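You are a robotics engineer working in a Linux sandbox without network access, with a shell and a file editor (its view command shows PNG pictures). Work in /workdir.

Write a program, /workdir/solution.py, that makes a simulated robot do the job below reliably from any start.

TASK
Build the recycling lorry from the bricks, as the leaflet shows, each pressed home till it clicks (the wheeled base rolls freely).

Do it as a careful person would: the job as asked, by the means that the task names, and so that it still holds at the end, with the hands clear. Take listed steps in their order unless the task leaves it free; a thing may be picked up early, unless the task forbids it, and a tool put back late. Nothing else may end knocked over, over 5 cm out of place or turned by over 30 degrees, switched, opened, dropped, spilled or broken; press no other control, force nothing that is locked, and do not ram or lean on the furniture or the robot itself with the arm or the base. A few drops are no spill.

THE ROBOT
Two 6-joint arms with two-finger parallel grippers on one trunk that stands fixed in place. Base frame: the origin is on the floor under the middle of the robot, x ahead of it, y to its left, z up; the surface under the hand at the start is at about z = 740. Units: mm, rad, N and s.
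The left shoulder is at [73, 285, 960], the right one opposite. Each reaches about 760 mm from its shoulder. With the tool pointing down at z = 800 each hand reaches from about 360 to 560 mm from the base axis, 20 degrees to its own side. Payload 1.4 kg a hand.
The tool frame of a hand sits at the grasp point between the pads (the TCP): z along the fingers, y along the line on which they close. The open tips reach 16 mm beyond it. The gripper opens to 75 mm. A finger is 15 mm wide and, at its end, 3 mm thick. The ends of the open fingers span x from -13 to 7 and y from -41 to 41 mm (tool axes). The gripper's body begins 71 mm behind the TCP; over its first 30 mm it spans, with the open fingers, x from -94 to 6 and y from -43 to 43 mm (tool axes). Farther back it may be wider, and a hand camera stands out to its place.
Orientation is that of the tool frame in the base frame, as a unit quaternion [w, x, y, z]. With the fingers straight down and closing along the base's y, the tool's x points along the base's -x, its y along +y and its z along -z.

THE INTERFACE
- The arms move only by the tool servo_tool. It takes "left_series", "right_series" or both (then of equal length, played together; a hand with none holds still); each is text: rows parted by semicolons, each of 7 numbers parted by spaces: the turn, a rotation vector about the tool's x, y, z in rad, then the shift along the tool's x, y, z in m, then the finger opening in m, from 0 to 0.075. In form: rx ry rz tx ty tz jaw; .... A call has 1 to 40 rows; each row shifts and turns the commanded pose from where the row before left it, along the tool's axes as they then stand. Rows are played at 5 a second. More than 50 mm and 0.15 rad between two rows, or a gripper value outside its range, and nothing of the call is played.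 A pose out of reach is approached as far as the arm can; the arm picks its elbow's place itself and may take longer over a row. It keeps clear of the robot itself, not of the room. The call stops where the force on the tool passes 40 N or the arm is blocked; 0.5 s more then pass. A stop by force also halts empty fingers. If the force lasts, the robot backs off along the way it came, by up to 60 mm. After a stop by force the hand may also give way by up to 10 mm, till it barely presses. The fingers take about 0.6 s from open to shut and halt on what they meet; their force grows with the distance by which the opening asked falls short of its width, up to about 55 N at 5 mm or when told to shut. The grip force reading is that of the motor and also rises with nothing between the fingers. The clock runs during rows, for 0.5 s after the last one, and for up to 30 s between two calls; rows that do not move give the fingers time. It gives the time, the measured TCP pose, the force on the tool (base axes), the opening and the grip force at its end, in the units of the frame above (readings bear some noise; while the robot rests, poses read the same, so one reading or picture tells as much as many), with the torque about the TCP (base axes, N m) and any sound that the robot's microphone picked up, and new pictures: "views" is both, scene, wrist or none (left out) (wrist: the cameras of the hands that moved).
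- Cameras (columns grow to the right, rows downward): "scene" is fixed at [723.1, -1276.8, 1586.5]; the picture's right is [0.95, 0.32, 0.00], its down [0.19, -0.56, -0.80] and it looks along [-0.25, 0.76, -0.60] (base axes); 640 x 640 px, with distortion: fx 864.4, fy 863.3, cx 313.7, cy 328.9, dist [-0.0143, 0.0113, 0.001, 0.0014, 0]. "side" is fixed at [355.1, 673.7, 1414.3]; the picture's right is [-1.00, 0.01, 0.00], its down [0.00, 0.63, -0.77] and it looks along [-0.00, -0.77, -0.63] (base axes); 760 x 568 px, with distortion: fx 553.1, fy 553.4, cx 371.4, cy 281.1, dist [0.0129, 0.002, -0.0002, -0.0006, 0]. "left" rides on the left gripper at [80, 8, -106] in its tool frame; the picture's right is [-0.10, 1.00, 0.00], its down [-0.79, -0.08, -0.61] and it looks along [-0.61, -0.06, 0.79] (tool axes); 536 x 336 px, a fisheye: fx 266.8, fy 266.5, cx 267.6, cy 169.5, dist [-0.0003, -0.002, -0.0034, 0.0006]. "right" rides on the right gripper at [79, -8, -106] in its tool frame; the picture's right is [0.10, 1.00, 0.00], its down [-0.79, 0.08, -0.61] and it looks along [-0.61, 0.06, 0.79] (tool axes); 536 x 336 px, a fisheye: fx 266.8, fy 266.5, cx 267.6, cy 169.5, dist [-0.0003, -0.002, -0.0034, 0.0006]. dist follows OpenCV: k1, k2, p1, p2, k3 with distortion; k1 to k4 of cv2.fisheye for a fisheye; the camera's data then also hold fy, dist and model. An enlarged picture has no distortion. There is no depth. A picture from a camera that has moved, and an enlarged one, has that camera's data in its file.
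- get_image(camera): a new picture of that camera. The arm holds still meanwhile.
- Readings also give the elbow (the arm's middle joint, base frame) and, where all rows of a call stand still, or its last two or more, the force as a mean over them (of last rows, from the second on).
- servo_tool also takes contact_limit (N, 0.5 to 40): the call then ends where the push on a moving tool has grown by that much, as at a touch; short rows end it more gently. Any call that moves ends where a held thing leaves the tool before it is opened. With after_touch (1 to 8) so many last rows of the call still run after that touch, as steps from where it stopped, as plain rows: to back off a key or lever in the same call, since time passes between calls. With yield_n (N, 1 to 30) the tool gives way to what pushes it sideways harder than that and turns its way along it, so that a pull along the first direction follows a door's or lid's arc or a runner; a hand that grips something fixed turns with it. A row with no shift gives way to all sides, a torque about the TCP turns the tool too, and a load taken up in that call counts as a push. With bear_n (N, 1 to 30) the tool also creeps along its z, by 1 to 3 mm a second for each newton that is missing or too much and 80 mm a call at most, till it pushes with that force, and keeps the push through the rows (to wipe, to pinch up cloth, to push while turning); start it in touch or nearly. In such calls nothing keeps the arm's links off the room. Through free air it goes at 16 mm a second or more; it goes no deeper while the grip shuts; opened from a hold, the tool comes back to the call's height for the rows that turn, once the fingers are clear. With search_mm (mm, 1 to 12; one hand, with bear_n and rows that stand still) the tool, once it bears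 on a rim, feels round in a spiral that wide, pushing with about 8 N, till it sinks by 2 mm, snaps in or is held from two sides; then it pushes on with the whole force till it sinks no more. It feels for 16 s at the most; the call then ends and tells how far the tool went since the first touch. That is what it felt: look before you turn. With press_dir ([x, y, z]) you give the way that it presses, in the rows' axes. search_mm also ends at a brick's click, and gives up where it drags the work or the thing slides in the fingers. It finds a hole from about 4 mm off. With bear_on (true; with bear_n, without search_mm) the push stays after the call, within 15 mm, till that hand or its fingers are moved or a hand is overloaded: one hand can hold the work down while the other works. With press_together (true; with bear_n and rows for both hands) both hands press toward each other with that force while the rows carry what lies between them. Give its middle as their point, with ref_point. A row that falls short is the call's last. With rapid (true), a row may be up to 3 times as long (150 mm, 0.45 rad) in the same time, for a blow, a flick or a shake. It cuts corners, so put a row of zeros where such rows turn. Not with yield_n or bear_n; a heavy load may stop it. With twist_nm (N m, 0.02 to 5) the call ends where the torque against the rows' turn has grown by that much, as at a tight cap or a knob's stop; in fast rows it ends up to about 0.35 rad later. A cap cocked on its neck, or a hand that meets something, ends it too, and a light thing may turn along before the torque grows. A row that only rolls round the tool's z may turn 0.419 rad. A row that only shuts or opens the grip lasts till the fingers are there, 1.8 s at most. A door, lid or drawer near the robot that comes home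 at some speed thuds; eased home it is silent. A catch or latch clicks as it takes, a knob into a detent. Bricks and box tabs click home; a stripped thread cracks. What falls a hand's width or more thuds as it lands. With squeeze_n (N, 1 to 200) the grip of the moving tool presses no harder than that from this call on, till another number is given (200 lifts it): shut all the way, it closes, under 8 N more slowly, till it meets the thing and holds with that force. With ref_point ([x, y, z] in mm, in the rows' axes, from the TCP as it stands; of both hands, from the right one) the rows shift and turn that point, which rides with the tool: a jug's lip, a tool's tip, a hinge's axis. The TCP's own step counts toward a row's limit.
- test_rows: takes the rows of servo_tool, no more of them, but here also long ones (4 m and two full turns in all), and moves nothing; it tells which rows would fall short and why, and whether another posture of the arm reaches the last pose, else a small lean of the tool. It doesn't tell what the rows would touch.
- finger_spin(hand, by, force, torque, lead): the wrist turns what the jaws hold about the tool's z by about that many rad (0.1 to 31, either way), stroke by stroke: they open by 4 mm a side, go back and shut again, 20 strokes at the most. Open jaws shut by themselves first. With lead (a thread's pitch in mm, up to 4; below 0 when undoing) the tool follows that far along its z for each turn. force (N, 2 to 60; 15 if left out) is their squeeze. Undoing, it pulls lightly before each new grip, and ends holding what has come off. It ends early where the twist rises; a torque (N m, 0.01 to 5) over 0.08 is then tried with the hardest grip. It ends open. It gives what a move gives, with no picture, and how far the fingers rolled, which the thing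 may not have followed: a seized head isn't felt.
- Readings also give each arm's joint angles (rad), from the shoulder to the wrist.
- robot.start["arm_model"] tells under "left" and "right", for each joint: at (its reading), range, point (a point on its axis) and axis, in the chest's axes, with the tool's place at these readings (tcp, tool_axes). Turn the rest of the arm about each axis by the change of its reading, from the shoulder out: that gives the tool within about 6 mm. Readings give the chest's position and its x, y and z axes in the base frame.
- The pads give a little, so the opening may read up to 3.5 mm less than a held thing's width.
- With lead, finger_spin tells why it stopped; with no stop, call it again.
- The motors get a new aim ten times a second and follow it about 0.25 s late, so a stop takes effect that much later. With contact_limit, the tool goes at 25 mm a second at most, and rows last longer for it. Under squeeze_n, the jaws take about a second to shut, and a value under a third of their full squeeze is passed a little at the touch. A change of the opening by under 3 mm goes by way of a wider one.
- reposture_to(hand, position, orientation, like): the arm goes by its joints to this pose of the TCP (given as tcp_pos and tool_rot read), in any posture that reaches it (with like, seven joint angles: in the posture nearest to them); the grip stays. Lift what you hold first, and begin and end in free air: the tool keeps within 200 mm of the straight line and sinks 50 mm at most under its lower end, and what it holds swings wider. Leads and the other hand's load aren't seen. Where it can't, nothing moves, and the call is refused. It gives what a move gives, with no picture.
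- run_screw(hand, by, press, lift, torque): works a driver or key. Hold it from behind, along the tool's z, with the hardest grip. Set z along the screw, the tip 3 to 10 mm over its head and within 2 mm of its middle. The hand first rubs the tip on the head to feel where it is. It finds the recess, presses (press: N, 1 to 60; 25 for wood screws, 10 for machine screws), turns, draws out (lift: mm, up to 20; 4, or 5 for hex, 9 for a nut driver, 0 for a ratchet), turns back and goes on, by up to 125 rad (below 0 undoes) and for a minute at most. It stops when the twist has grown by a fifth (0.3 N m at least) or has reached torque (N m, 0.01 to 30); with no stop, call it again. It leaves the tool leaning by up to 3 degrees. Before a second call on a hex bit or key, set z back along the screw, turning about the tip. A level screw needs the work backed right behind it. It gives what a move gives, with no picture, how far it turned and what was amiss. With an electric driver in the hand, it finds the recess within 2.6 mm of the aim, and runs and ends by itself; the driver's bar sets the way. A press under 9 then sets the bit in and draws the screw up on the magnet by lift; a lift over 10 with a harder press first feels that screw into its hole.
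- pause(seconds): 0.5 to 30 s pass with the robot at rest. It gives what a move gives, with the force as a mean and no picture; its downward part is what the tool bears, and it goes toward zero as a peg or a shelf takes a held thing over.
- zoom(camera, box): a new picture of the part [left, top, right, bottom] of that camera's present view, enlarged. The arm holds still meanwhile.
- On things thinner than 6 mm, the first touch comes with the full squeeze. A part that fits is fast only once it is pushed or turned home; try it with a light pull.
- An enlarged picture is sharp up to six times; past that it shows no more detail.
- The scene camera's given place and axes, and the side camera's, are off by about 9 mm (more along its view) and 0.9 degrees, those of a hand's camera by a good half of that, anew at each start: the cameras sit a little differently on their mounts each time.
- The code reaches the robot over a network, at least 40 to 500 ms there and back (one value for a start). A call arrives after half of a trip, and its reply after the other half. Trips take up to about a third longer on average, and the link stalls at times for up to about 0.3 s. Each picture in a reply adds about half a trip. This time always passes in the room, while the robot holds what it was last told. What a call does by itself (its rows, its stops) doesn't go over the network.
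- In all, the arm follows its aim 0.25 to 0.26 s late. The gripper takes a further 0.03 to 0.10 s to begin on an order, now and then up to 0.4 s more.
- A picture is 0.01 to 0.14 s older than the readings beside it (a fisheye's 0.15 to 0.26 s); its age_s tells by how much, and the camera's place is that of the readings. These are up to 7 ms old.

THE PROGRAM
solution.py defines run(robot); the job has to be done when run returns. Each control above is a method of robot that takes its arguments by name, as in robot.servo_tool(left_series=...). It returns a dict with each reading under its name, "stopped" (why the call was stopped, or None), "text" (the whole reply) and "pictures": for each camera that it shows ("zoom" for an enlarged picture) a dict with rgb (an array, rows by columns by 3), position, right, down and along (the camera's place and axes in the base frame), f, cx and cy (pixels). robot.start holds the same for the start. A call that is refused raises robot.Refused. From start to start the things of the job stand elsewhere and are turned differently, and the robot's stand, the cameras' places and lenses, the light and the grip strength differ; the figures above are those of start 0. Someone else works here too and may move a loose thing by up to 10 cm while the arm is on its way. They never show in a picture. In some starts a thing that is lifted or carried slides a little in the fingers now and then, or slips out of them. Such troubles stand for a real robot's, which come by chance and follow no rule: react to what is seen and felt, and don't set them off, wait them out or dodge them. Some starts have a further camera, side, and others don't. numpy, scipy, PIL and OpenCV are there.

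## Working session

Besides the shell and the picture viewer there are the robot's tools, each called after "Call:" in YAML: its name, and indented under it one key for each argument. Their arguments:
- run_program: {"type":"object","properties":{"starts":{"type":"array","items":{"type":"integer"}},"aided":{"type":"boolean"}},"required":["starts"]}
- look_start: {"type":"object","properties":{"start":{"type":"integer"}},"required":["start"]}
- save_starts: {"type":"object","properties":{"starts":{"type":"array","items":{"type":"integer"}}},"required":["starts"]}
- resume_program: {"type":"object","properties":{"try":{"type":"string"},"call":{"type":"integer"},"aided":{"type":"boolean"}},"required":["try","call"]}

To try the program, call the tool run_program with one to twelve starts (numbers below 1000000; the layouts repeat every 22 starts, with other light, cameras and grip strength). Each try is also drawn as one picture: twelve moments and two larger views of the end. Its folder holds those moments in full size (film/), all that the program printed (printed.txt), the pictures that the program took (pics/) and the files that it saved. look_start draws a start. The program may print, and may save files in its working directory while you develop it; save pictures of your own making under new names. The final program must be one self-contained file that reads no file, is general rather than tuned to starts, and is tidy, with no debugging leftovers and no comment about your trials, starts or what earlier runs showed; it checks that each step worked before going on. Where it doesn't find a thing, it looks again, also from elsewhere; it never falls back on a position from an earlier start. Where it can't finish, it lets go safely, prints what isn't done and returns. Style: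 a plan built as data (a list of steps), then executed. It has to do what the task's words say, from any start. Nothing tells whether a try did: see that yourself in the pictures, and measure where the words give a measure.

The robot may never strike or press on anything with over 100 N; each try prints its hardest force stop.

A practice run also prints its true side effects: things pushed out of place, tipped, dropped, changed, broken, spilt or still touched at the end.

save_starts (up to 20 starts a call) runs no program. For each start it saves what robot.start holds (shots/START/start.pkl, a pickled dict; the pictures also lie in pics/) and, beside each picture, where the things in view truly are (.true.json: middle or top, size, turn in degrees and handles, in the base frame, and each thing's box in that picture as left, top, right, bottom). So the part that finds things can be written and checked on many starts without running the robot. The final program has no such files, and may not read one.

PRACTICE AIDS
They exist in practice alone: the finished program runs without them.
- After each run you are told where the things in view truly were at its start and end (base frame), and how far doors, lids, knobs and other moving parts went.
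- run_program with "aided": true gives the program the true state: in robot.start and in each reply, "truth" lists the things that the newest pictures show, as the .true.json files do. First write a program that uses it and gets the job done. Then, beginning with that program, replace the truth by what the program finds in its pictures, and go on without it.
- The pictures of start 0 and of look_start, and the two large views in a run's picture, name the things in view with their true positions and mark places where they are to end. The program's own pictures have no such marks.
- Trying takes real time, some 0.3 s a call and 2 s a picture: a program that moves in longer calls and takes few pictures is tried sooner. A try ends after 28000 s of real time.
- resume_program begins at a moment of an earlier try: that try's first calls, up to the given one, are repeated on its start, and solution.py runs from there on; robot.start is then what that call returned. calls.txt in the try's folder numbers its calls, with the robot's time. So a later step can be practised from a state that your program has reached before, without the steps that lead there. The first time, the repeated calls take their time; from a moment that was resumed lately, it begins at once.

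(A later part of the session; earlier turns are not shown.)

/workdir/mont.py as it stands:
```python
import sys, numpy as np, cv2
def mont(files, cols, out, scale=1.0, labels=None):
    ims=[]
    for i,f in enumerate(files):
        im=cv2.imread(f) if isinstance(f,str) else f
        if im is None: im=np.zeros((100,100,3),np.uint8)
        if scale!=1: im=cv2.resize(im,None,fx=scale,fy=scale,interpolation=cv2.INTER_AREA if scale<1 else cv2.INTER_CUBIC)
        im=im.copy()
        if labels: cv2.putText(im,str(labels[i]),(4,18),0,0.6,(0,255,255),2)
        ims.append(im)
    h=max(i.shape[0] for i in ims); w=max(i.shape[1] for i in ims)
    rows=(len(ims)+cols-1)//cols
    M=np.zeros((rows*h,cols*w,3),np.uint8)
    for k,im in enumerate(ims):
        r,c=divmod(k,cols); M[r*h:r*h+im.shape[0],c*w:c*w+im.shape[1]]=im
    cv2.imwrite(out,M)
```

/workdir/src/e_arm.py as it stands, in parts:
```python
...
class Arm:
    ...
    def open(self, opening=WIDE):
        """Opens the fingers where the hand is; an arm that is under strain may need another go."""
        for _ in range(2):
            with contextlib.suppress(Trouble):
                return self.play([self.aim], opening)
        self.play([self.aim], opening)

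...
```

```bash
cd /workdir && cat src/m_build.py src/z_main.py
```

```text
# ------------------------------------------------------------------ building

class Workshop:
    """The steps of the plan."""

    def __init__(self, robot):
        self.link = Link(robot)
        self.world = World([Arm(self.link, 'left'), Arm(self.link, 'right')])
        self.scout = Scout(self.world)
        self.hands = Handler(self.world, self.scout)
        self.arm = None  # the arm that builds
        self.berth = None  # the pose at which the lorry is built
        self.unheard = 0  # how many parts on the lorry have not been heard to click
        self.drift = {}  # for either heading of the hand: by how much a part lands off its aim

    def persist(self, thing, attempt, tries=12):
        """Repeats an attempt at a thing till it says that it is done, and gets over what goes wrong."""
        reason = 'no way was found'
        for _ in range(tries):
            try:
                self.recover(thing)
                if attempt():
                    return
            except Missing:
                raise
            except (Trouble, np.linalg.LinAlgError) as trouble:
                reason = str(trouble)
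                print(f'Setback: {reason}.')
                note(' TROUBLE', reason)  #DBG
        raise Trouble(reason)

    def recover(self, thing):
        """Frees the hand, and finds again what has gone astray."""
        arm, base = self.scout.working, self.world.base
        if arm is not None and arm.jaw == 0:
            self.hands.free(arm)
        if base is not None and base.lost:
            self.seek_lorry() if base.load else self.scout.seek(base)
        if thing is not None and thing.lost:
            self.scout.seek(thing)

    def view_lorry(self):
        """Looks at the whole lorry from above."""
        base = self.world.base
        arm = self.scout.visit(1.0 * (side_gap(CELLS, base.boxes()[0]) < 20))[0]
        self.hands.sight(arm, base, 14)

    def seek_lorry(self):
        """Looks for the lorry where it was, and then wherever it may have rolled."""
        base, frame = self.world.base, self.world.base.frame
        for distance in (0, 130, -130, 260, -260):
            self.world.moved(base, frame @ pose(X * distance))
            with contextlib.suppress(Trouble):
                return self.view_lorry()
        self.world.moved(base, frame)
        raise Trouble('the lorry is nowhere to be seen')

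    def survey(self, needs):
        """Finds every part and chooses the arm that builds."""
        for arm in self.world.arms:
            self.persist(None, lambda: self.scout.prepare(arm))
        self.persist(None, lambda: self.scout.survey(needs), 3)
        self.arm = min(self.world.arms, key=lambda arm: length(arm.chain.foot - self.world.base.middle))
        for t in self.world.things: note('thing', t.colour, t.shape, len(t.sightings), round(t.weight), fmt(t.frame), np.diff(np.sort(t.misfits)[:2]).round(1))  #DBG

    def stage(self, thing, limit=np.inf):
        """Moves a part to where the building arm takes it more easily, clear of the berth."""
        thing.mishaps = 0
        return self.hands.shift(thing, *stages(self.world, self.arm, thing, self.berth), limit)

    def berth_base(self):
        """Brings the base to where the building arm reaches all of it well."""
        world, base = self.world, self.world.base
        self.persist(base, lambda: self.view_lorry() or True)
        self.berth = berths(world, self.arm)[0][0]
        note('berth', fmt(self.berth), 'base', fmt(base.frame))  #DBG
        self.persist(base, lambda: self.berthed(20, 0.12))

    def berthed(self, slack, skew):
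        """Whether the lorry stands at its berth. If not, the berth is cleared and it is put there."""
        world, base = self.world, self.world.base
        miss = difference(self.berth, base.frame)
        if (abs(miss[0]) < slack and abs(miss[1]) < slack * 0.7 and abs(wrap(miss[5], np.pi)) < skew
                and tilt_of(base.frame) < (2 + 2 * bool(base.load)) * DEG):
            return True
        for thing in [t for t in world.things if t is not base and t.colour not in SPARE_COLOURS]:
            if side_gap(thing.corners, berth_box(self.berth)).min() < 18 and not thing.lost:
                note('clear', thing)  #DBG
                with contextlib.suppress(Missing):
                    self.persist(thing, lambda: self.stage(thing))
        self.hands.shift(base, np.array([self.berth, self.berth @ HALF_TURN]), np.zeros(2))
        self.view_lorry()
        return False

    def fit(self, colour, shape, place, height):
        """Fetches a part and presses it home; place is along the lorry from its middle."""
        world, base, seat = self.world, self.world.base, pose([place, 0, height])
        seats = [seat] if shape == 'slope' else [seat, seat @ HALF_TURN]

        def attempt():
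            if thing.seat is None:
                self.bring(thing, seats)
            if thing.seat is not None and thing not in base.load:
                self.verify(thing)
            return thing in base.load

        world.calibrate()
        things = [t for t in world.things if t.kind == (colour, shape)]
        for thing in sorted(things, key=lambda t: (t.lost, length(t.middle - base.middle))):
            note('=====', colour, shape, place, height, fmt(thing.frame), 'cpu', round(time.process_time()), 'wall', round(time.time() - T0))  #DBG
            with contextlib.suppress(Missing):
                self.persist(thing, attempt, 16)
                return self.secure()
        raise Missing(f'the {"lorry" if base.lost else f"{colour} {shape}"} is nowhere to be seen')

    def bring(self, thing, seats):
        """Takes a part to one of its seats, or else makes that easier for the next attempt."""
        if not self.berthed(60, 0.3):
            return
        options = grips(self.world, self.arm, thing, True) if thing.upright else []
        askew = SIZES[thing.shape][2] < 10 and abs(thing.frame[2, 1]) > 0.07
        for option in options:
            option.cost += min(self.seat_cost(option.tool, seat) for seat in seats) + 6 * askew + 2 * thing.mishaps
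        options.sort(key=lambda option: option.cost)
        option = next((option for option in options[:6] if self.hands.reaches(thing, option)), None)
        cost = np.inf if option is None else option.cost
        note(' direct', round(cost, 1))  #DBG
        if cost > 3.5 and self.stage(thing, cost - 2):
            return
        if option is None:
            thing.lost = True
            raise Trouble(f'no way was found to take {thing}')
        held = self.hands.take(thing, option)
        thing.tried, thing.mishaps = [], thing.mishaps + 1
        self.press_home(thing, held, min(seats, key=lambda seat: self.seat_cost(inverse(held), seat)))

    def seat_cost(self, tool, seat):
        """The cost of a grip at a seat; the camera had better not look over the part beside it."""
        room = self.arm.solve(self.world.base.frame @ seat @ tool)[1]
        facing = -(seat @ tool)[0, 0] * neighbour_side(self.world.base, seat)
        return (max(0.25 - room, 0) / 0.08) ** 2 + 0.6 * (facing < 0)

    def press_home(self, thing, held, seat):
        """Seats the held part, lets go of it and looks at the lorry."""
        arm, world, base = self.arm, self.world, self.world.base
        drift = self.drift.setdefault((seat @ inverse(held))[0, 0] > 0, np.zeros(6))
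        note('  tips', apply(inverse(held), TIP), 'lean', round(np.arcsin(held[2, 0]) / DEG))  #DBG
        seating = Seating(world, arm, thing, held, seat, drift)
        try:
            seating.finish()
        except Trouble as trouble:
            note('  seating', trouble)  #DBG
            if not seating.engaged:
                raise
        thing.seat = seat
        world.moved(base, base.frame)
        world.moved(thing, base.frame @ seat)
        if seating.home:
            world.join(thing)
        arm.open()
        self.hands.rise(arm, 80)
        self.hands.sight(arm, base, 6)
        note('  DONE home', seating.home, self.link.clicks, 'off berth', sd(difference(self.berth, base.frame)))  #DBG

    def hover(self, part, opening):
        """Brings the fingertips over a part on the lorry; gives their pose on its top, in the lorry's frame."""
        arm, base = self.arm, self.world.base
        top = part.seat[:3, 3] + [{'slope': 5, 'bar': -3}.get(part.shape, 0), 0, SIZES[part.shape][2]]
        tool = min((flat(*top, yaw) @ hand_pose([3.4, 0, 0.9], 0, 15 * DEG) for yaw in (0, np.pi)),
                   key=lambda tool: -min(arm.solve(base.frame @ tool)[1], 0.25) + 0.01 * tool[0, 0] * top[0] / 80)
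        self.scout.engage(arm)
        arm.play(way(self.world, arm, shifted(base.frame @ tool, Z * 30)), opening)
        self.hands.sight(arm, base, 14)
        return tool

    def sits(self, part, height):
        """Whether a part that has been let go is seen over its studs, lower than this; if not, it is loose."""
        self.hover(part, WIDE)
        seat, part.seat = part.seat, None
        self.world.moved(part, self.world.base.frame @ seat)
        miss = self.hands.sight(self.arm, part, 5)
        note('  sits', sd(miss))  #DBG
        if length(miss[:2]) < 2.5 and miss[2] < height:
            part.seat = seat
        return part.seat is not None

    def push_home(self, part, clicks):
        """Pushes on a part with the fingertips, harder each time, till so many clicks have been heard."""
        arm, base = self.arm, self.world.base
        for force in BAR_PUSHES if part.shape == 'bar' else PUSHES:
            tool = self.hover(part, 13)
            arm.play(arm.easing(shifted(base.frame @ tool, Z * 6), 24))
            self.hands.sight(arm, base, 6)
            angles, spot = arm.solve(base.frame @ tool)[0], apply(base.frame @ tool, [6.5, 0, 16])
            force = bearable(arm, angles, force, spot)
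            note('  tip', apply(inverse(base.frame @ part.seat) @ arm.tool, [6.5, 0, 16]))  #DBG
            arm.play([arm.pushing(angles, -Z * force * share, spot)
                      for share in (0, 0.3, 0.6, 0.85, 1, 1, 1, 1, 0.6, 0.3, 0, 0)])
            self.hands.rise(arm, 30)
            note('  thumbed', part, round(force), self.link.clicks, clicks)  #DBG
            if self.link.clicks >= clicks:
                break
        self.hands.sight(arm, base, 14)
        return self.link.clicks >= clicks

    def verify(self, part):
        """A part that was let go without a click is pushed home, if it is on its studs."""
        clicks = len(self.world.base.load) + 1 - self.unheard
        if self.sits(part, 3.0) and ((self.push_home(part, clicks) and not self.unheard) or self.sits(part, 2.0)):
            self.world.join(part)

    def secure(self):
        """If a click is missing, or a part has popped loose, the topmost parts are pushed again."""
        base = self.world.base
        clicks = len(base.load) - self.unheard
        for part in sorted(base.tops(), key=lambda part: abs(part.seat - base.load[-1].seat)[0, 3]):
            with contextlib.suppress(Trouble):
                self.persist(base, lambda: self.link.clicks >= clicks or self.push_home(part, clicks) or True, 3)
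        self.unheard = max(len(base.load) - self.link.clicks, 0)

    def inspect(self):
        """Every part must have clicked home and stayed so."""
        self.unheard = 0
        self.secure()
        if self.unheard:
            raise Trouble(f'{self.unheard} of the parts were not heard to click home')

    def rest(self):
        """Lets go of what may be held, and takes both hands out of the way."""
        for arm in self.world.arms:
            with contextlib.suppress(Trouble):
                if arm.jaw == 0:
                    self.persist(None, lambda: True, 3)
            for _ in range(3):
                with contextlib.suppress(Trouble):
                    arm.open()
                    self.scout.park(arm)
                    break


# ------------------------------------------------------------------ the plan

def slot(number):
    """The middle of one of the six places on the base, counted from its front."""
    return (2.5 - number) * 2 * PITCH


FIRST, SECOND, THIRD = BASE_DECK, BASE_DECK + BRICK, BASE_DECK + 2 * BRICK
BODY = list(enumerate(('green', 'red', 'yellow', 'blue'), 1))
PARTS = [*((colour, 'brick', slot(k), FIRST) for k, colour in BODY),
         ('white', 'brick', slot(0), FIRST), ('black', 'brick', slot(5), FIRST),
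         *((colour, 'brick', slot(k), SECOND) for k, colour in BODY),
         ('light blue', 'brick', slot(0), SECOND), ('orange', 'slope', slot(5), SECOND),
         *(('grey', 'tile', slot(k), THIRD) for k, _ in BODY),
         ('white', 'plate', slot(0), THIRD), ('orange', 'bar', slot(0) + PITCH / 2, THIRD + PLATE)]
PLAN = [('survey', [('dark grey', 'base')] + [part[:2] for part in PARTS]),
        ('berth_base',),
        *(('fit', *part) for part in PARTS),
        ('inspect',)]


def title(step):
    return ' '.join(word for word in step if isinstance(word, str))


@guarded  #DBG
def run(robot):
    workshop = Workshop(robot)
    steps = list(PLAN)
    try:
        while steps:
            name, *arguments = steps[0]
            getattr(workshop, name)(*arguments)
            print('Done:', title(steps.pop(0)))
        print('The lorry is built.')
    except Exception as fault:
        note(traceback.format_exc())  #DBG
        print(f'Stopped: {fault}.')
        print('Not done:', ', '.join(map(title, steps)))
    workshop.rest()
```

```bash
cd /workdir && python3 -c "
from mont import *
n=[727,736,738,741,743,745,747,749,751,753,755,759,762,764,766,769]
import os
f=[f'runs/034_start194/pics/{k:03d}_zoom.png' for k in n]
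print([os.path.exists(x) for x in f])
mont([x for x in f if os.path.exists(x)],4,'v/a.png',0.5)
"
```

```text
[False, True, False, True, True, False, False, False, False, False, True, False, False, False, False, False]
```

```bash
cd /workdir && ls runs/034_start194/pics | grep png | sort -n | awk -F_ '$1>700 && $1<790' | tr '\n' ' '; grep -c zoom runs/034_start194/calls.txt; ls runs/034_start194/pics | grep -c png; ls runs/034_start194/pics | sort -n | tail -3; cat runs/034_start194/pics/736_zoom.json
```

```text
701_zoom.png 705_zoom.png 708_zoom.png 710_zoom.png 714_zoom.png 716_zoom.png 718_zoom.png 720_zoom.png 722_zoom.png 724_zoom.png 726_zoom.png 728_zoom.png 732_zoom.png 736_zoom.png 739_zoom.png 741_zoom.png 743_zoom.png 746_zoom.png 755_zoom.png 757_zoom.png 760_zoom.png 763_zoom.png 765_zoom.png 767_zoom.png 770_zoom.png 772_zoom.png 775_zoom.png 777_zoom.png 778_zoom.png 780_zoom.png 782_zoom.png 785_zoom.png 789_zoom.png 605
619
1242_zoom.png
1243_zoom.json
1243_zoom.png
{"position": [505.4, 214.1, 858.6], "right": [0.6605, 0.7502, 0.0285], "down": [0.2006, -0.2129, 0.9562], "along": [0.7235, -0.6259, -0.2911], "f": 801.3, "cx": 281.6, "cy": 612.6, "age_s": 0.255}
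```

```bash
cd /workdir && python3 -c "
from mont import *
import glob,json
fs=sorted(glob.glob('runs/034_start194/pics/*_zoom.png'),key=lambda f:int(f.split('/')[-1].split('_')[0]))
calls=[l.split() for l in open('runs/034_start194/calls.txt')]
z=[c for c in calls if c[3]=='zoom']
print(len(fs),len(z))
sel=[(f,c) for f,c in zip(fs,z) if 1560<float(c[1])<1700]
for f,c in sel: print(f.split('/')[-1],c, json.load(open(f[:-3]+'json'))['position'])
mont([f for f,c in sel][:24],6,'v/a.png',0.4)
"
```

```text
605 605
770_zoom.png ['703', '1562.1', 's', 'zoom'] [464.5, -91.9, 931.9]
772_zoom.png ['705', '1567.8', 's', 'zoom'] [464.7, -91.8, 929.0]
775_zoom.png ['708', '1572.2', 's', 'zoom'] [461.5, -94.0, 993.3]
777_zoom.png ['710', '1579.8', 's', 'zoom'] [534.6, -282.9, 946.5]
778_zoom.png ['711', '1581.1', 's', 'zoom'] [534.6, -282.9, 946.5]
780_zoom.png ['713', '1583.3', 's', 'zoom'] [535.3, -282.2, 946.4]
782_zoom.png ['715', '1588.9', 's', 'zoom'] [536.9, -280.5, 927.7]
785_zoom.png ['718', '1595.6', 's', 'zoom'] [537.2, -279.8, 942.2]
789_zoom.png ['722', '1606.1', 's', 'zoom'] [282.0, 231.1, 900.8]
791_zoom.png ['724', '1612.8', 's', 'zoom'] [278.3, 231.5, 853.0]
794_zoom.png ['727', '1617.5', 's', 'zoom'] [271.5, 234.7, 868.5]
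803_zoom.png ['736', '1638.3', 's', 'zoom'] [319.5, -69.1, 904.5]
806_zoom.png ['738', '1645.1', 's', 'zoom'] [315.9, -69.3, 856.0]
809_zoom.png ['741', '1649.8', 's', 'zoom'] [312.0, -74.5, 865.0]
811_zoom.png ['743', '1655.3', 's', 'zoom'] [573.4, -407.4, 962.0]
813_zoom.png ['745', '1661.4', 's', 'zoom'] [573.4, -408.6, 940.0]
815_zoom.png ['747', '1669.3', 's', 'zoom'] [572.1, -402.0, 925.2]
817_zoom.png ['749', '1677.7', 's', 'zoom'] [569.4, -402.3, 925.8]
819_zoom.png ['751', '1686.0', 's', 'zoom'] [568.7, -400.0, 928.2]
821_zoom.png ['753', '1694.3', 's', 'zoom'] [569.0, -399.5, 928.1]
```

View /workdir/v/a.png

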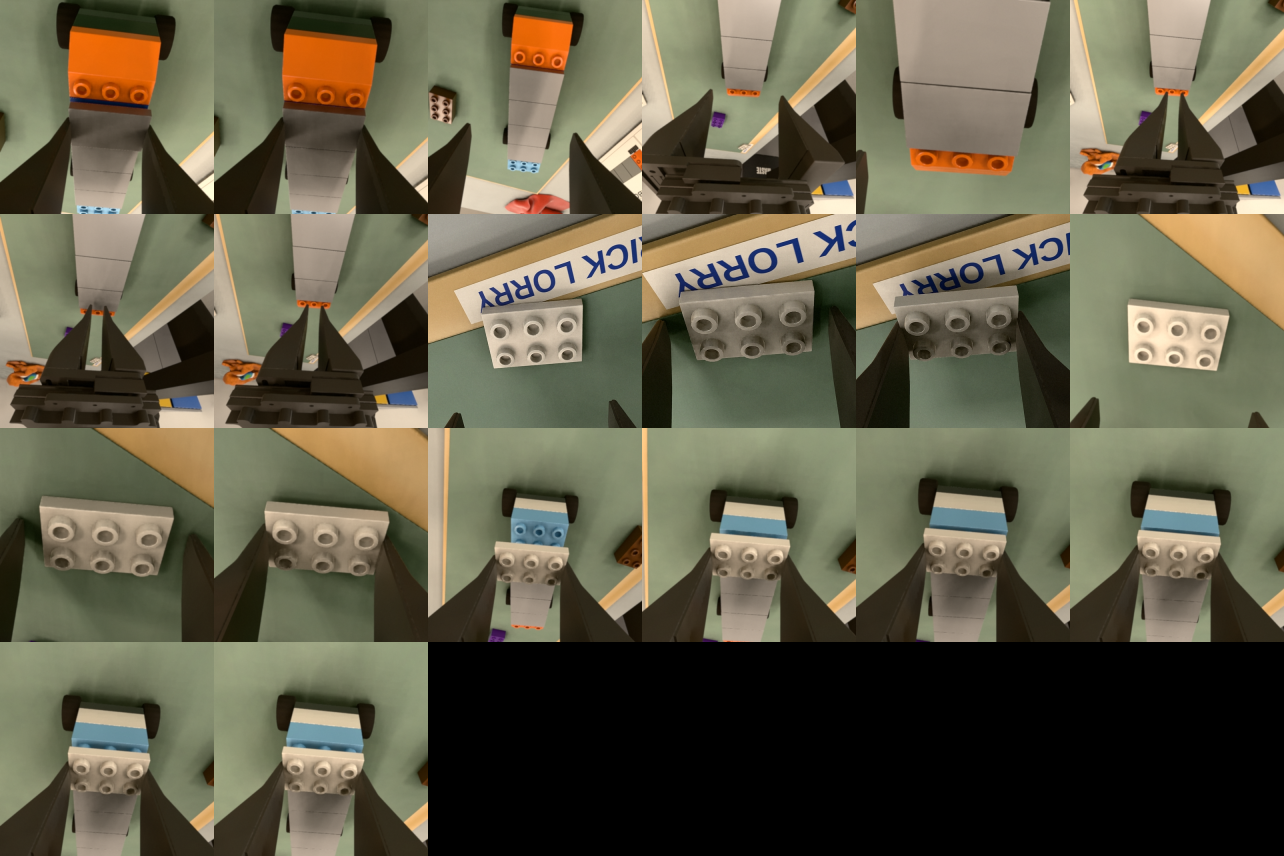

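```bash
cd /workdir && python3 -c "
from mont import *
import glob,json
fs=sorted(glob.glob('runs/034_start194/pics/*_zoom.png'),key=lambda f:int(f.split('/')[-1].split('_')[0]))
calls=[l.split() for l in open('runs/034_start194/calls.txt')]
z=[c for c in calls if c[3]=='zoom']
print(len(fs),len(z))
sel=[(f,c) for f,c in zip(fs,z) if 1700<float(c[1])<1900]
for f,c in sel[:24]: print(f.split('/')[-1],c, json.load(open(f[:-3]+'json'))['position'])
mont([f for f,c in sel][:24],6,'v/a.png',0.4)
"; awk '$2>1750 && $2<1860' runs/034_start194/calls.txt | tr '\n' ';'
```

```text
605 605
823_zoom.png ['755', '1702.6', 's', 'zoom'] [569.4, -398.2, 924.5]
827_zoom.png ['759', '1710.0', 's', 'zoom'] [569.0, -396.8, 987.5]
830_zoom.png ['762', '1717.5', 's', 'zoom'] [223.5, -291.8, 882.8]
832_zoom.png ['764', '1723.0', 's', 'zoom'] [220.7, -298.4, 837.7]
834_zoom.png ['766', '1728.1', 's', 'zoom'] [216.9, -298.4, 834.7]
838_zoom.png ['769', '1732.8', 's', 'zoom'] [213.8, -297.2, 857.6]
840_zoom.png ['771', '1738.1', 's', 'zoom'] [495.2, -214.0, 973.8]
842_zoom.png ['773', '1743.6', 's', 'zoom'] [495.7, -215.6, 949.8]
844_zoom.png ['775', '1751.2', 's', 'zoom'] [497.1, -217.4, 940.0]
846_zoom.png ['777', '1754.8', 's', 'zoom'] [496.7, -217.1, 939.8]
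848_zoom.png ['779', '1758.7', 's', 'zoom'] [496.5, -217.0, 939.7]
850_zoom.png ['781', '1764.7', 's', 'zoom'] [496.7, -217.3, 939.6]
853_zoom.png ['784', '1768.9', 's', 'zoom'] [491.9, -214.8, 902.5]
856_zoom.png ['787', '1773.0', 's', 'zoom'] [490.0, -215.7, 977.5]
857_zoom.png ['788', '1774.3', 's', 'zoom'] [490.1, -215.7, 977.6]
858_zoom.png ['789', '1776.0', 's', 'zoom'] [490.1, -215.7, 977.7]
861_zoom.png ['792', '1782.8', 's', 'zoom'] [314.2, -340.3, 1054.9]
862_zoom.png ['793', '1785.8', 's', 'zoom'] [314.1, -340.2, 1054.8]
863_zoom.png ['794', '1788.4', 's', 'zoom'] [314.0, -340.1, 1054.8]
866_zoom.png ['797', '1795.9', 's', 'zoom'] [355.9, -458.6, 1060.7]
867_zoom.png ['798', '1798.6', 's', 'zoom'] [356.0, -458.6, 1060.7]
868_zoom.png ['799', '1801.5', 's', 'zoom'] [356.1, -458.7, 1060.8]
871_zoom.png ['802', '1808.0', 's', 'zoom'] [270.2, -161.4, 1051.9]
872_zoom.png ['803', '1811.4', 's', 'zoom'] [270.1, -161.5, 1051.9]
774 1750.8 s servo_tool;775 1751.2 s zoom;776 1754.5 s servo_tool;777 1754.8 s zoom;778 1758.4 s servo_tool;779 1758.7 s zoom;780 1764.3 s servo_tool;781 1764.7 s zoom;782 1767.1 s servo_tool;783 1768.6 s servo_tool;784 1768.9 s zoom;785 1770.4 s servo_tool;786 1772.6 s servo_tool;787 1773.0 s zoom;788 1774.3 s zoom;789 1776.0 s zoom;790 1778.5 s test_rows;791 1782.4 s servo_tool;792 1782.8 s zoom;793 1785.8 s zoom;794 1788.4 s zoom;795 1793.7 s test_rows;796 1795.5 s servo_tool;797 1795.9 s zoom;798 1798.6 s zoom;799 1801.5 s zoom;800 1804.6 s test_rows;801 1807.7 s servo_tool;802 1808.0 s zoom;803 1811.4 s zoom;804 1814.2 s zoom;805 1816.7 s test_rows;806 1820.0 s servo_tool;807 1820.3 s zoom;808 1823.3 s zoom;809 1827.0 s zoom;810 1830.0 s test_rows;811 1834.3 s servo_tool;812 1834.6 s zoom;813 1836.2 s zoom;814 1840.8 s zoom;815 1844.0 s test_rows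;816 1846.9 s servo_tool;817 1847.2 s zoom;818 1851.0 s zoom;819 1853.4 s zoom;820 1858.7 s test_rows;
```

View /workdir/v/a.png

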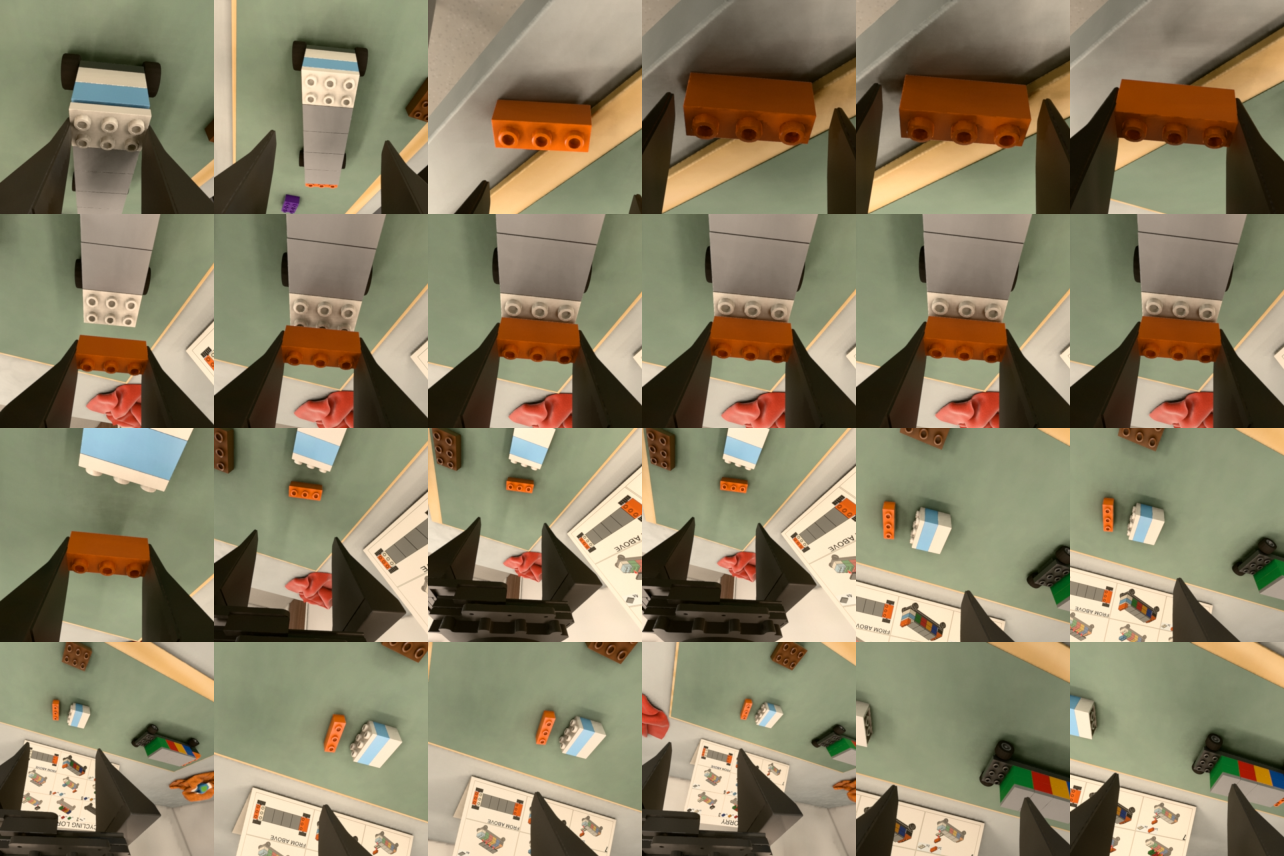

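```bash
cd /workdir; for d in runs/0{28,29,30,31,32,33}_start*; do [ -f $d/log.txt ] || continue; echo "$d: $(awk '/===== orange bar/{f=1} f&&/pressed|thumbed|TROUBLE|sits/' $d/log.txt | cut -c1-95 | sed 's/  */ /g' | tr '\n' '|')"; done | cut -c1-700
```

```text
runs/028_start119: 
runs/029_start119: 
runs/030_start134: [215] pressed 14 0 False [0.8 0.11 2.38] [ 0.5 -0.4 0.2] F [-0.2 -0.1 2.5]|[216] pressed 18 0 False [0.8 0.11 2.22] [ 0.6 -0.8 0.4] F [3.1 1.2 5.4]|[217] pressed 22 8 False [0.82 0.06 2.38] [ 0.5 -1.2 0.4] F [2.8 0.8 2.9]|[218] pressed 26 10 False [0.85 0. 2.44] [ 0.6 -1.8 0.4] F [-1. 0.1 4.4]|[219] pressed 30 12 False [ 0.86 -0.05 2.58] [ 0.5 -2.4 0.3] F [0.8 0.3 3.7]|[223] TROUBLE the orange bar is not where it was|[223] TROUBLE no way was found to take the orange bar|[226] TROUBLE the orange bar is not in the hand as it should be|[230] TROUBLE the orange bar is not in the hand as it should be|[233] TROUBLE the orange bar is not in the hand as it should be|[236] TROUBLE 
runs/030_start136: 
runs/030_start137: 
runs/030_start139: [245] pressed 14 0 False [ 0. -1.33 3.96] [ 0.2 -0.2 -0.2] F [-2.4 -2.2 3.2]|[248] pressed 14 0 False [-0.05 0.75 4.12] [ 0.1 -0.1 0.3] F [2.8 1.8 5.5]|[248] pressed 18 0 True [-0.05 0.75 2.06] [ 0.1 -0.1 0.3] F [3.6 2.2 1.5]|
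runs/030_start140: [252] pressed 14 0 False [-1.01 0.4 2.58] [0.6 0. 0.2] F [-0.7 -0.8 2.4]|[253] pressed 18 0 False [-1.07 0.35 2.61] [0.6 0.2 0.3] F [-2. -0.5 0.7]|[260] TROUBLE the dark grey base is not where it was|[263] TROUBLE the dark grey base is not where it was|[266] TROUBLE the dark grey base is not where it was|[269] TROUBLE the dark grey base is not where it was|[272] TROUBLE the dark grey base is not where it was|[275] TROUBLE the dark grey base is not where it was|[278] TROUBLE the dark grey base is not where it was|[281] TROUBLE the dark grey base is not where it was|[284] TROUBLE the dark grey base is not where it was|[287] TROUBLE the dark grey base is not where it was|[290
runs/030_start143: [192] pressed 14 0 False [-1.04 -0.12 3.29] [ 0.1 0.2 -0.2] F [-0.8 0.2 2.8]|[194] pressed 14 0 False [-0.22 -0.19 3.43] [ 0.4 0. -0.1] F [-1.1 1. 4. ]|[194] pressed 18 0 True [-0.22 -0.19 1.71] [ 0.4 0. -0.1] F [ 1.5 -0.5 1.3]|
runs/030_start144: 
runs/030_start147: 
runs/030_start148: [254] TROUBLE the orange bar does not find its studs|[289] TROUBLE the orange bar does not find its studs|[329] TROUBLE the orange bar does not find its studs|[365] TROUBLE the orange bar does not find its studs|[376] TROUBLE the orange bar has slid too far in the fingers|[383] TROUBLE the orange bar has slid too far in the fingers|[396] TROUBLE the orange bar has slid too far in the fingers|[403] TROUBLE the orange bar has slid too far in the fingers|[412] TROUBLE the orange bar has slid too far in the fingers|[448] TROUBLE the orange bar does not find its studs|
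runs/030_start149: [195] pressed 14 0 False [-0.1 0.49 2.99] [0.6 0.2 0.2] F [-3.9 -1.3 1. ]|[196] pressed 18 0 False [-0.22 0.41 2.97] [0.4 0.4 0.2] F [-2.6 -1.2 2. ]|[196] pressed 22 8 True [-0.22 0.41 1.48] [0.4 0.4 0.2] F [1.4 0.6 1.9]|
runs/030_start151: [220] pressed 14 0 False [-0.21 0.13 2.04] [ 0.3 -0. 0.2] F [-1.8 -0.7 2.6]|[221] pressed 18 0 False [-0.2 0.13 2.07] [ 0.2 -0.1 0.2] F [-0.6 -0.6 2.7]|[222] pressed 22 8 False [-0.04 0.03 2.24] [ 0.1 -0.3 0.2] F [-3.2 -2.6 2.7]|[223] pressed 26 10 False [-0.14 -0.03 2.16] [ 0.4 -0.7 0.1] F [-2.1 -0.2 2.6]|[224] pressed 30 12 False [-0.18 -0.08 2.18] [ 0.4 -1.5 0.2] F [-2.6 -2. 0.6]|[227] sits [ 0.5 -0.15 3.05] [0.1 3.6 0.6]|[229] thumbed the orange bar 13 17 18|[231] thumbed the orange bar 17 17 18|[233] thumbed the orange bar 21 17 18|[237] TROUBLE the orange bar is not where it was|[240] TROUBLE the orange bar is not in the hand as it should be|[243] TROUBLE the orange 
runs/030_start152: 
runs/031_start0: 
runs/031_start137: 
runs/032_start144: [216] pressed 14 0 True [-0.18 -0.15 1.56] [-0.2 0.2 -0.1] F [-4. -1. 0.7]|
runs/032_start154: [208] pressed 14 0 True [-0.23 -0.06 1.71] [-0.2 -0. -0.1] F [-0.3 0.1 2. ]|
runs/032_start156: [210] pressed 14 0 True [0.16 0.13 1.71] [ 0.3 0.3 -0. ] F [-2.1 -0.2 0.7]|
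runs/032_start158: [221] TROUBLE no way was found to take the orange bar|[221] TROUBLE no way was found to take the orange bar|[221] TROUBLE no way was found to take the orange bar|[221] TROUBLE no way was found to take the orange bar|[221] TROUBLE no way was found to take the orange bar|[221] TROUBLE no way was found to take the orange bar|[221] TROUBLE no way was found to take the orange bar|[221] TROUBLE no way was found to take the orange bar|[221] TROUBLE no way was found to take the orange bar|
runs/032_start163: 
runs/032_start164: [218] pressed 14 0 False [-0.14 -0.15 5.06] [-0.3 -0.2 0. ] F [0.6 0.9 3.7]|[218] pressed 18 0 True [-0.05 -0.15 2.53] [-0.3 -0.2 0. ] F [0.1 0.8 1.8]|
runs/032_start167: [250] pressed 14 0 False [0.72 2.71 1.49] [ 0.4 -0. -0.1] F [-1. -1.6 1.6]|[251] pressed 18 0 False [0.65 2.65 1.14] [ 0.5 -0.4 -0. ] F [0.4 1. 3.8]|[252] pressed 22 8 False [1.68 2.64 3.1 ] [ 0.5 -1. -0.1] F [0.4 0.5 4. ]|[253] pressed 26 10 False [0.79 2.62 1.29] [ 0.4 -1.2 -0. ] F [0.5 0.4 4.5]|[257] TROUBLE the orange bar is not where it was|[258] TROUBLE the left arm stopped: stopped in row 9 (left hand): the force on the tool passed|
runs/032_start168: [234] pressed 14 0 False [-0.39 -0.08 1.69] [-0.4 -1.3 -0.2] F [-2.4 -1.6 0.8]|[235] pressed 18 0 False [ 0.09 -0.07 0.47] [-0.2 0.3 -0.1] F [-1.8 -1. 3.5]|[235] pressed 22 8 True [ 0.09 -0.07 0.24] [-0.2 0.3 -0.1] F [-1.3 -1.3 3.7]|
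runs/032_start169: [217] pressed 14 0 True [-0.54 -0.08 1.64] [ 0.1 -0.1 -0.1] F [ 4.2 -0.3 2.1]|
runs/032_start170: [282] pressed 14 0 True [-0.27 -0.07 1.77] [0.2 0.2 0.1] F [-2.6 -0.4 0.3]|
runs/032_start172: [248] pressed 14 0 False [ 0.51 -0.41 5.19] [ 0.6 -0.2 -0.5] F [ 0.6 -0.1 2.8]|[249] pressed 18 0 False [ 0.52 -0.43 5.15] [ 0.7 -0. -0.5] F [-1. 0.1 5.3]|[250] pressed 14 0 True [-0.5 -0.07 1.72] [-0.4 0.2 -0.3] F [2.4 0.2 3.2]|
runs/032_start175: [213] pressed 14 0 True [-0.24 -0.06 1.68] [ 0.2 -0.1 -0. ] F [-2.6 -1.3 -0.7]|
runs/033_start177: [220] pressed 14 0 True [ 0.08 -0.14 1.99] [-0.5 -1.8 -0.5] F [-4.4 -0.9 1. ]|
runs/033_start179: [249] pressed 14 0 False [-0.2 0.75 4.61] [-0. -0.1 -0.1] F [-2.3 -1.5 2. ]|[250] pressed 18 0 False [-0.19 0.71 4.58] [-0. -0.1 -0. ] F [1.3 0.8 3.4]|[253] pressed 14 0 False [-0.28 0.93 4.64] [0.2 0. 0. ] F [-4.5 -2.9 0.5]|[254] pressed 18 0 False [-0.27 0.87 4.64] [0.4 0.2 0.1] F [-2.9 -1.3 3.1]|[258] pressed 14 0 False [-0.86 0.1 4.51] [-0.1 0.1 -0.3] F [-4.2 -1.8 1.4]|[259] pressed 18 0 False [-0.04 -0.14 0.41] [ 0.2 0.6 -0.3] F [ 0. -0.1 0.5]|[260] pressed 22 8 False [-0.05 -0.13 0.39] [ 0.1 0.8 -0.2] F [-3.1 -0.4 0.3]|[263] sits [ 0.63 -0.9 -0.81] [ 0.1 1.5 -0.2]|[265] thumbed the orange bar 13 18 18|
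runs/033_start180: [223] pressed 14 0 False [-0.12 0.81 4.54] [0.4 0.1 0.2] F [-4.2 -1.4 1.6]|[224] pressed 18 0 False [-0.12 0.77 4.51] [0.4 0.3 0.1] F [-2.2 -0.9 2.7]|[226] pressed 14 0 False [-0.3 0.01 0.37] [0.3 0.3 0. ] F [-0.3 -0.2 1.9]|[227] pressed 18 0 False [-0.34 -0.01 0.3 ] [0.2 0.6 0.1] F [2.3 1.5 3. ]|[227] pressed 22 8 True [-0.33 -0.01 0.15] [0.2 0.6 0.1] F [-2. -1.4 1.9]|
runs/033_start181: [220] pressed 14 0 True [0.99 0.05 1.63] [-0. 0.1 0.1] F [ 0.4 -0.6 2.3]|
runs/033_start182: [211] pressed 14 0 True [-0.13 0.05 1.56] [0. 0. 0.3] F [-2.4 -0.2 1.2]|
runs/033_start183: [234] pressed 14 0 False [ 0.19 -0.68 4.75] [-0.1 -0.5 0.1] F [0.9 0.1 1.9]|[235] pressed 18 0 False [ 0.19 -0.64 4.68] [ 0.1 -0.5 0.1] F [-1. -0.2 1.4]|[236] pressed 14 0 True [-0.36 0.16 1.7 ] [ 0.2 -0.2 0.2] F [2.4 1.6 4.2]|
runs/033_start184: [259] TROUBLE the fingers did not get down beside the part|[260] TROUBLE the grip has to be planned anew|[277] pressed 14 0 False [-0.43 0.69 4.45] [-0.6 0.3 -0.1] F [-3.2 -1.6 0.6]|[278] pressed 18 0 False [-0.41 0.76 4.25] [-0.9 0.7 -0. ] F [-1.1 -0.5 2. ]|[280] pressed 14 0 True [-0.22 -0.07 1.75] [-0.1 -0. -0.2] F [3.2 1.4 0.7]|
runs/033_start185: [272] TROUBLE the fingers did not close on the part|[281] pressed 14 0 False [-0.17 -0.15 0.53] [-0.1 -0.3 0.1] F [0.7 0.6 3. ]|[281] pressed 18 0 True [-0.17 -0.15 0.26] [-0.1 -0.3 0.1] F [-6. -1.9 2.3]|
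runs/033_start187: [209] pressed 14 0 True [-0.26 -0.09 1.66] [0. 0. 0.] F [0.4 1.2 0.2]|
runs/033_start193: [205] pressed 14 0 False [ 0.04 -0.03 0.51] [ 0.5 0.4 -0.2] F [-0.9 0.3 2.2]|[206] pressed 18 0 False [ 0.01 -0.07 0.48] [ 0.5 0.5 -0.2] F [-2.7 0. 2.1]|[207] pressed 22 8 False [ 0.01 -0.08 0.43] [ 0.4 0.7 -0.1] F [-4.1 -0.4 2.9]|[210] sits [ 0.02 -0.17 0.49] [ 0.5 -0.5 -0.3]|[212] thumbed the orange bar 13 18 18|
runs/033_start195: [210] pressed 14 0 True [-0.95 -0.18 2.17] [-0.3 -1. -0.4] F [-1.9 -1.2 0.9]|
runs/033_start196: [250] pressed 14 0 True [0.5 0.09 1.35] [ 0.1 0.1 -0.2] F [-4. -2. 0.5]|
```

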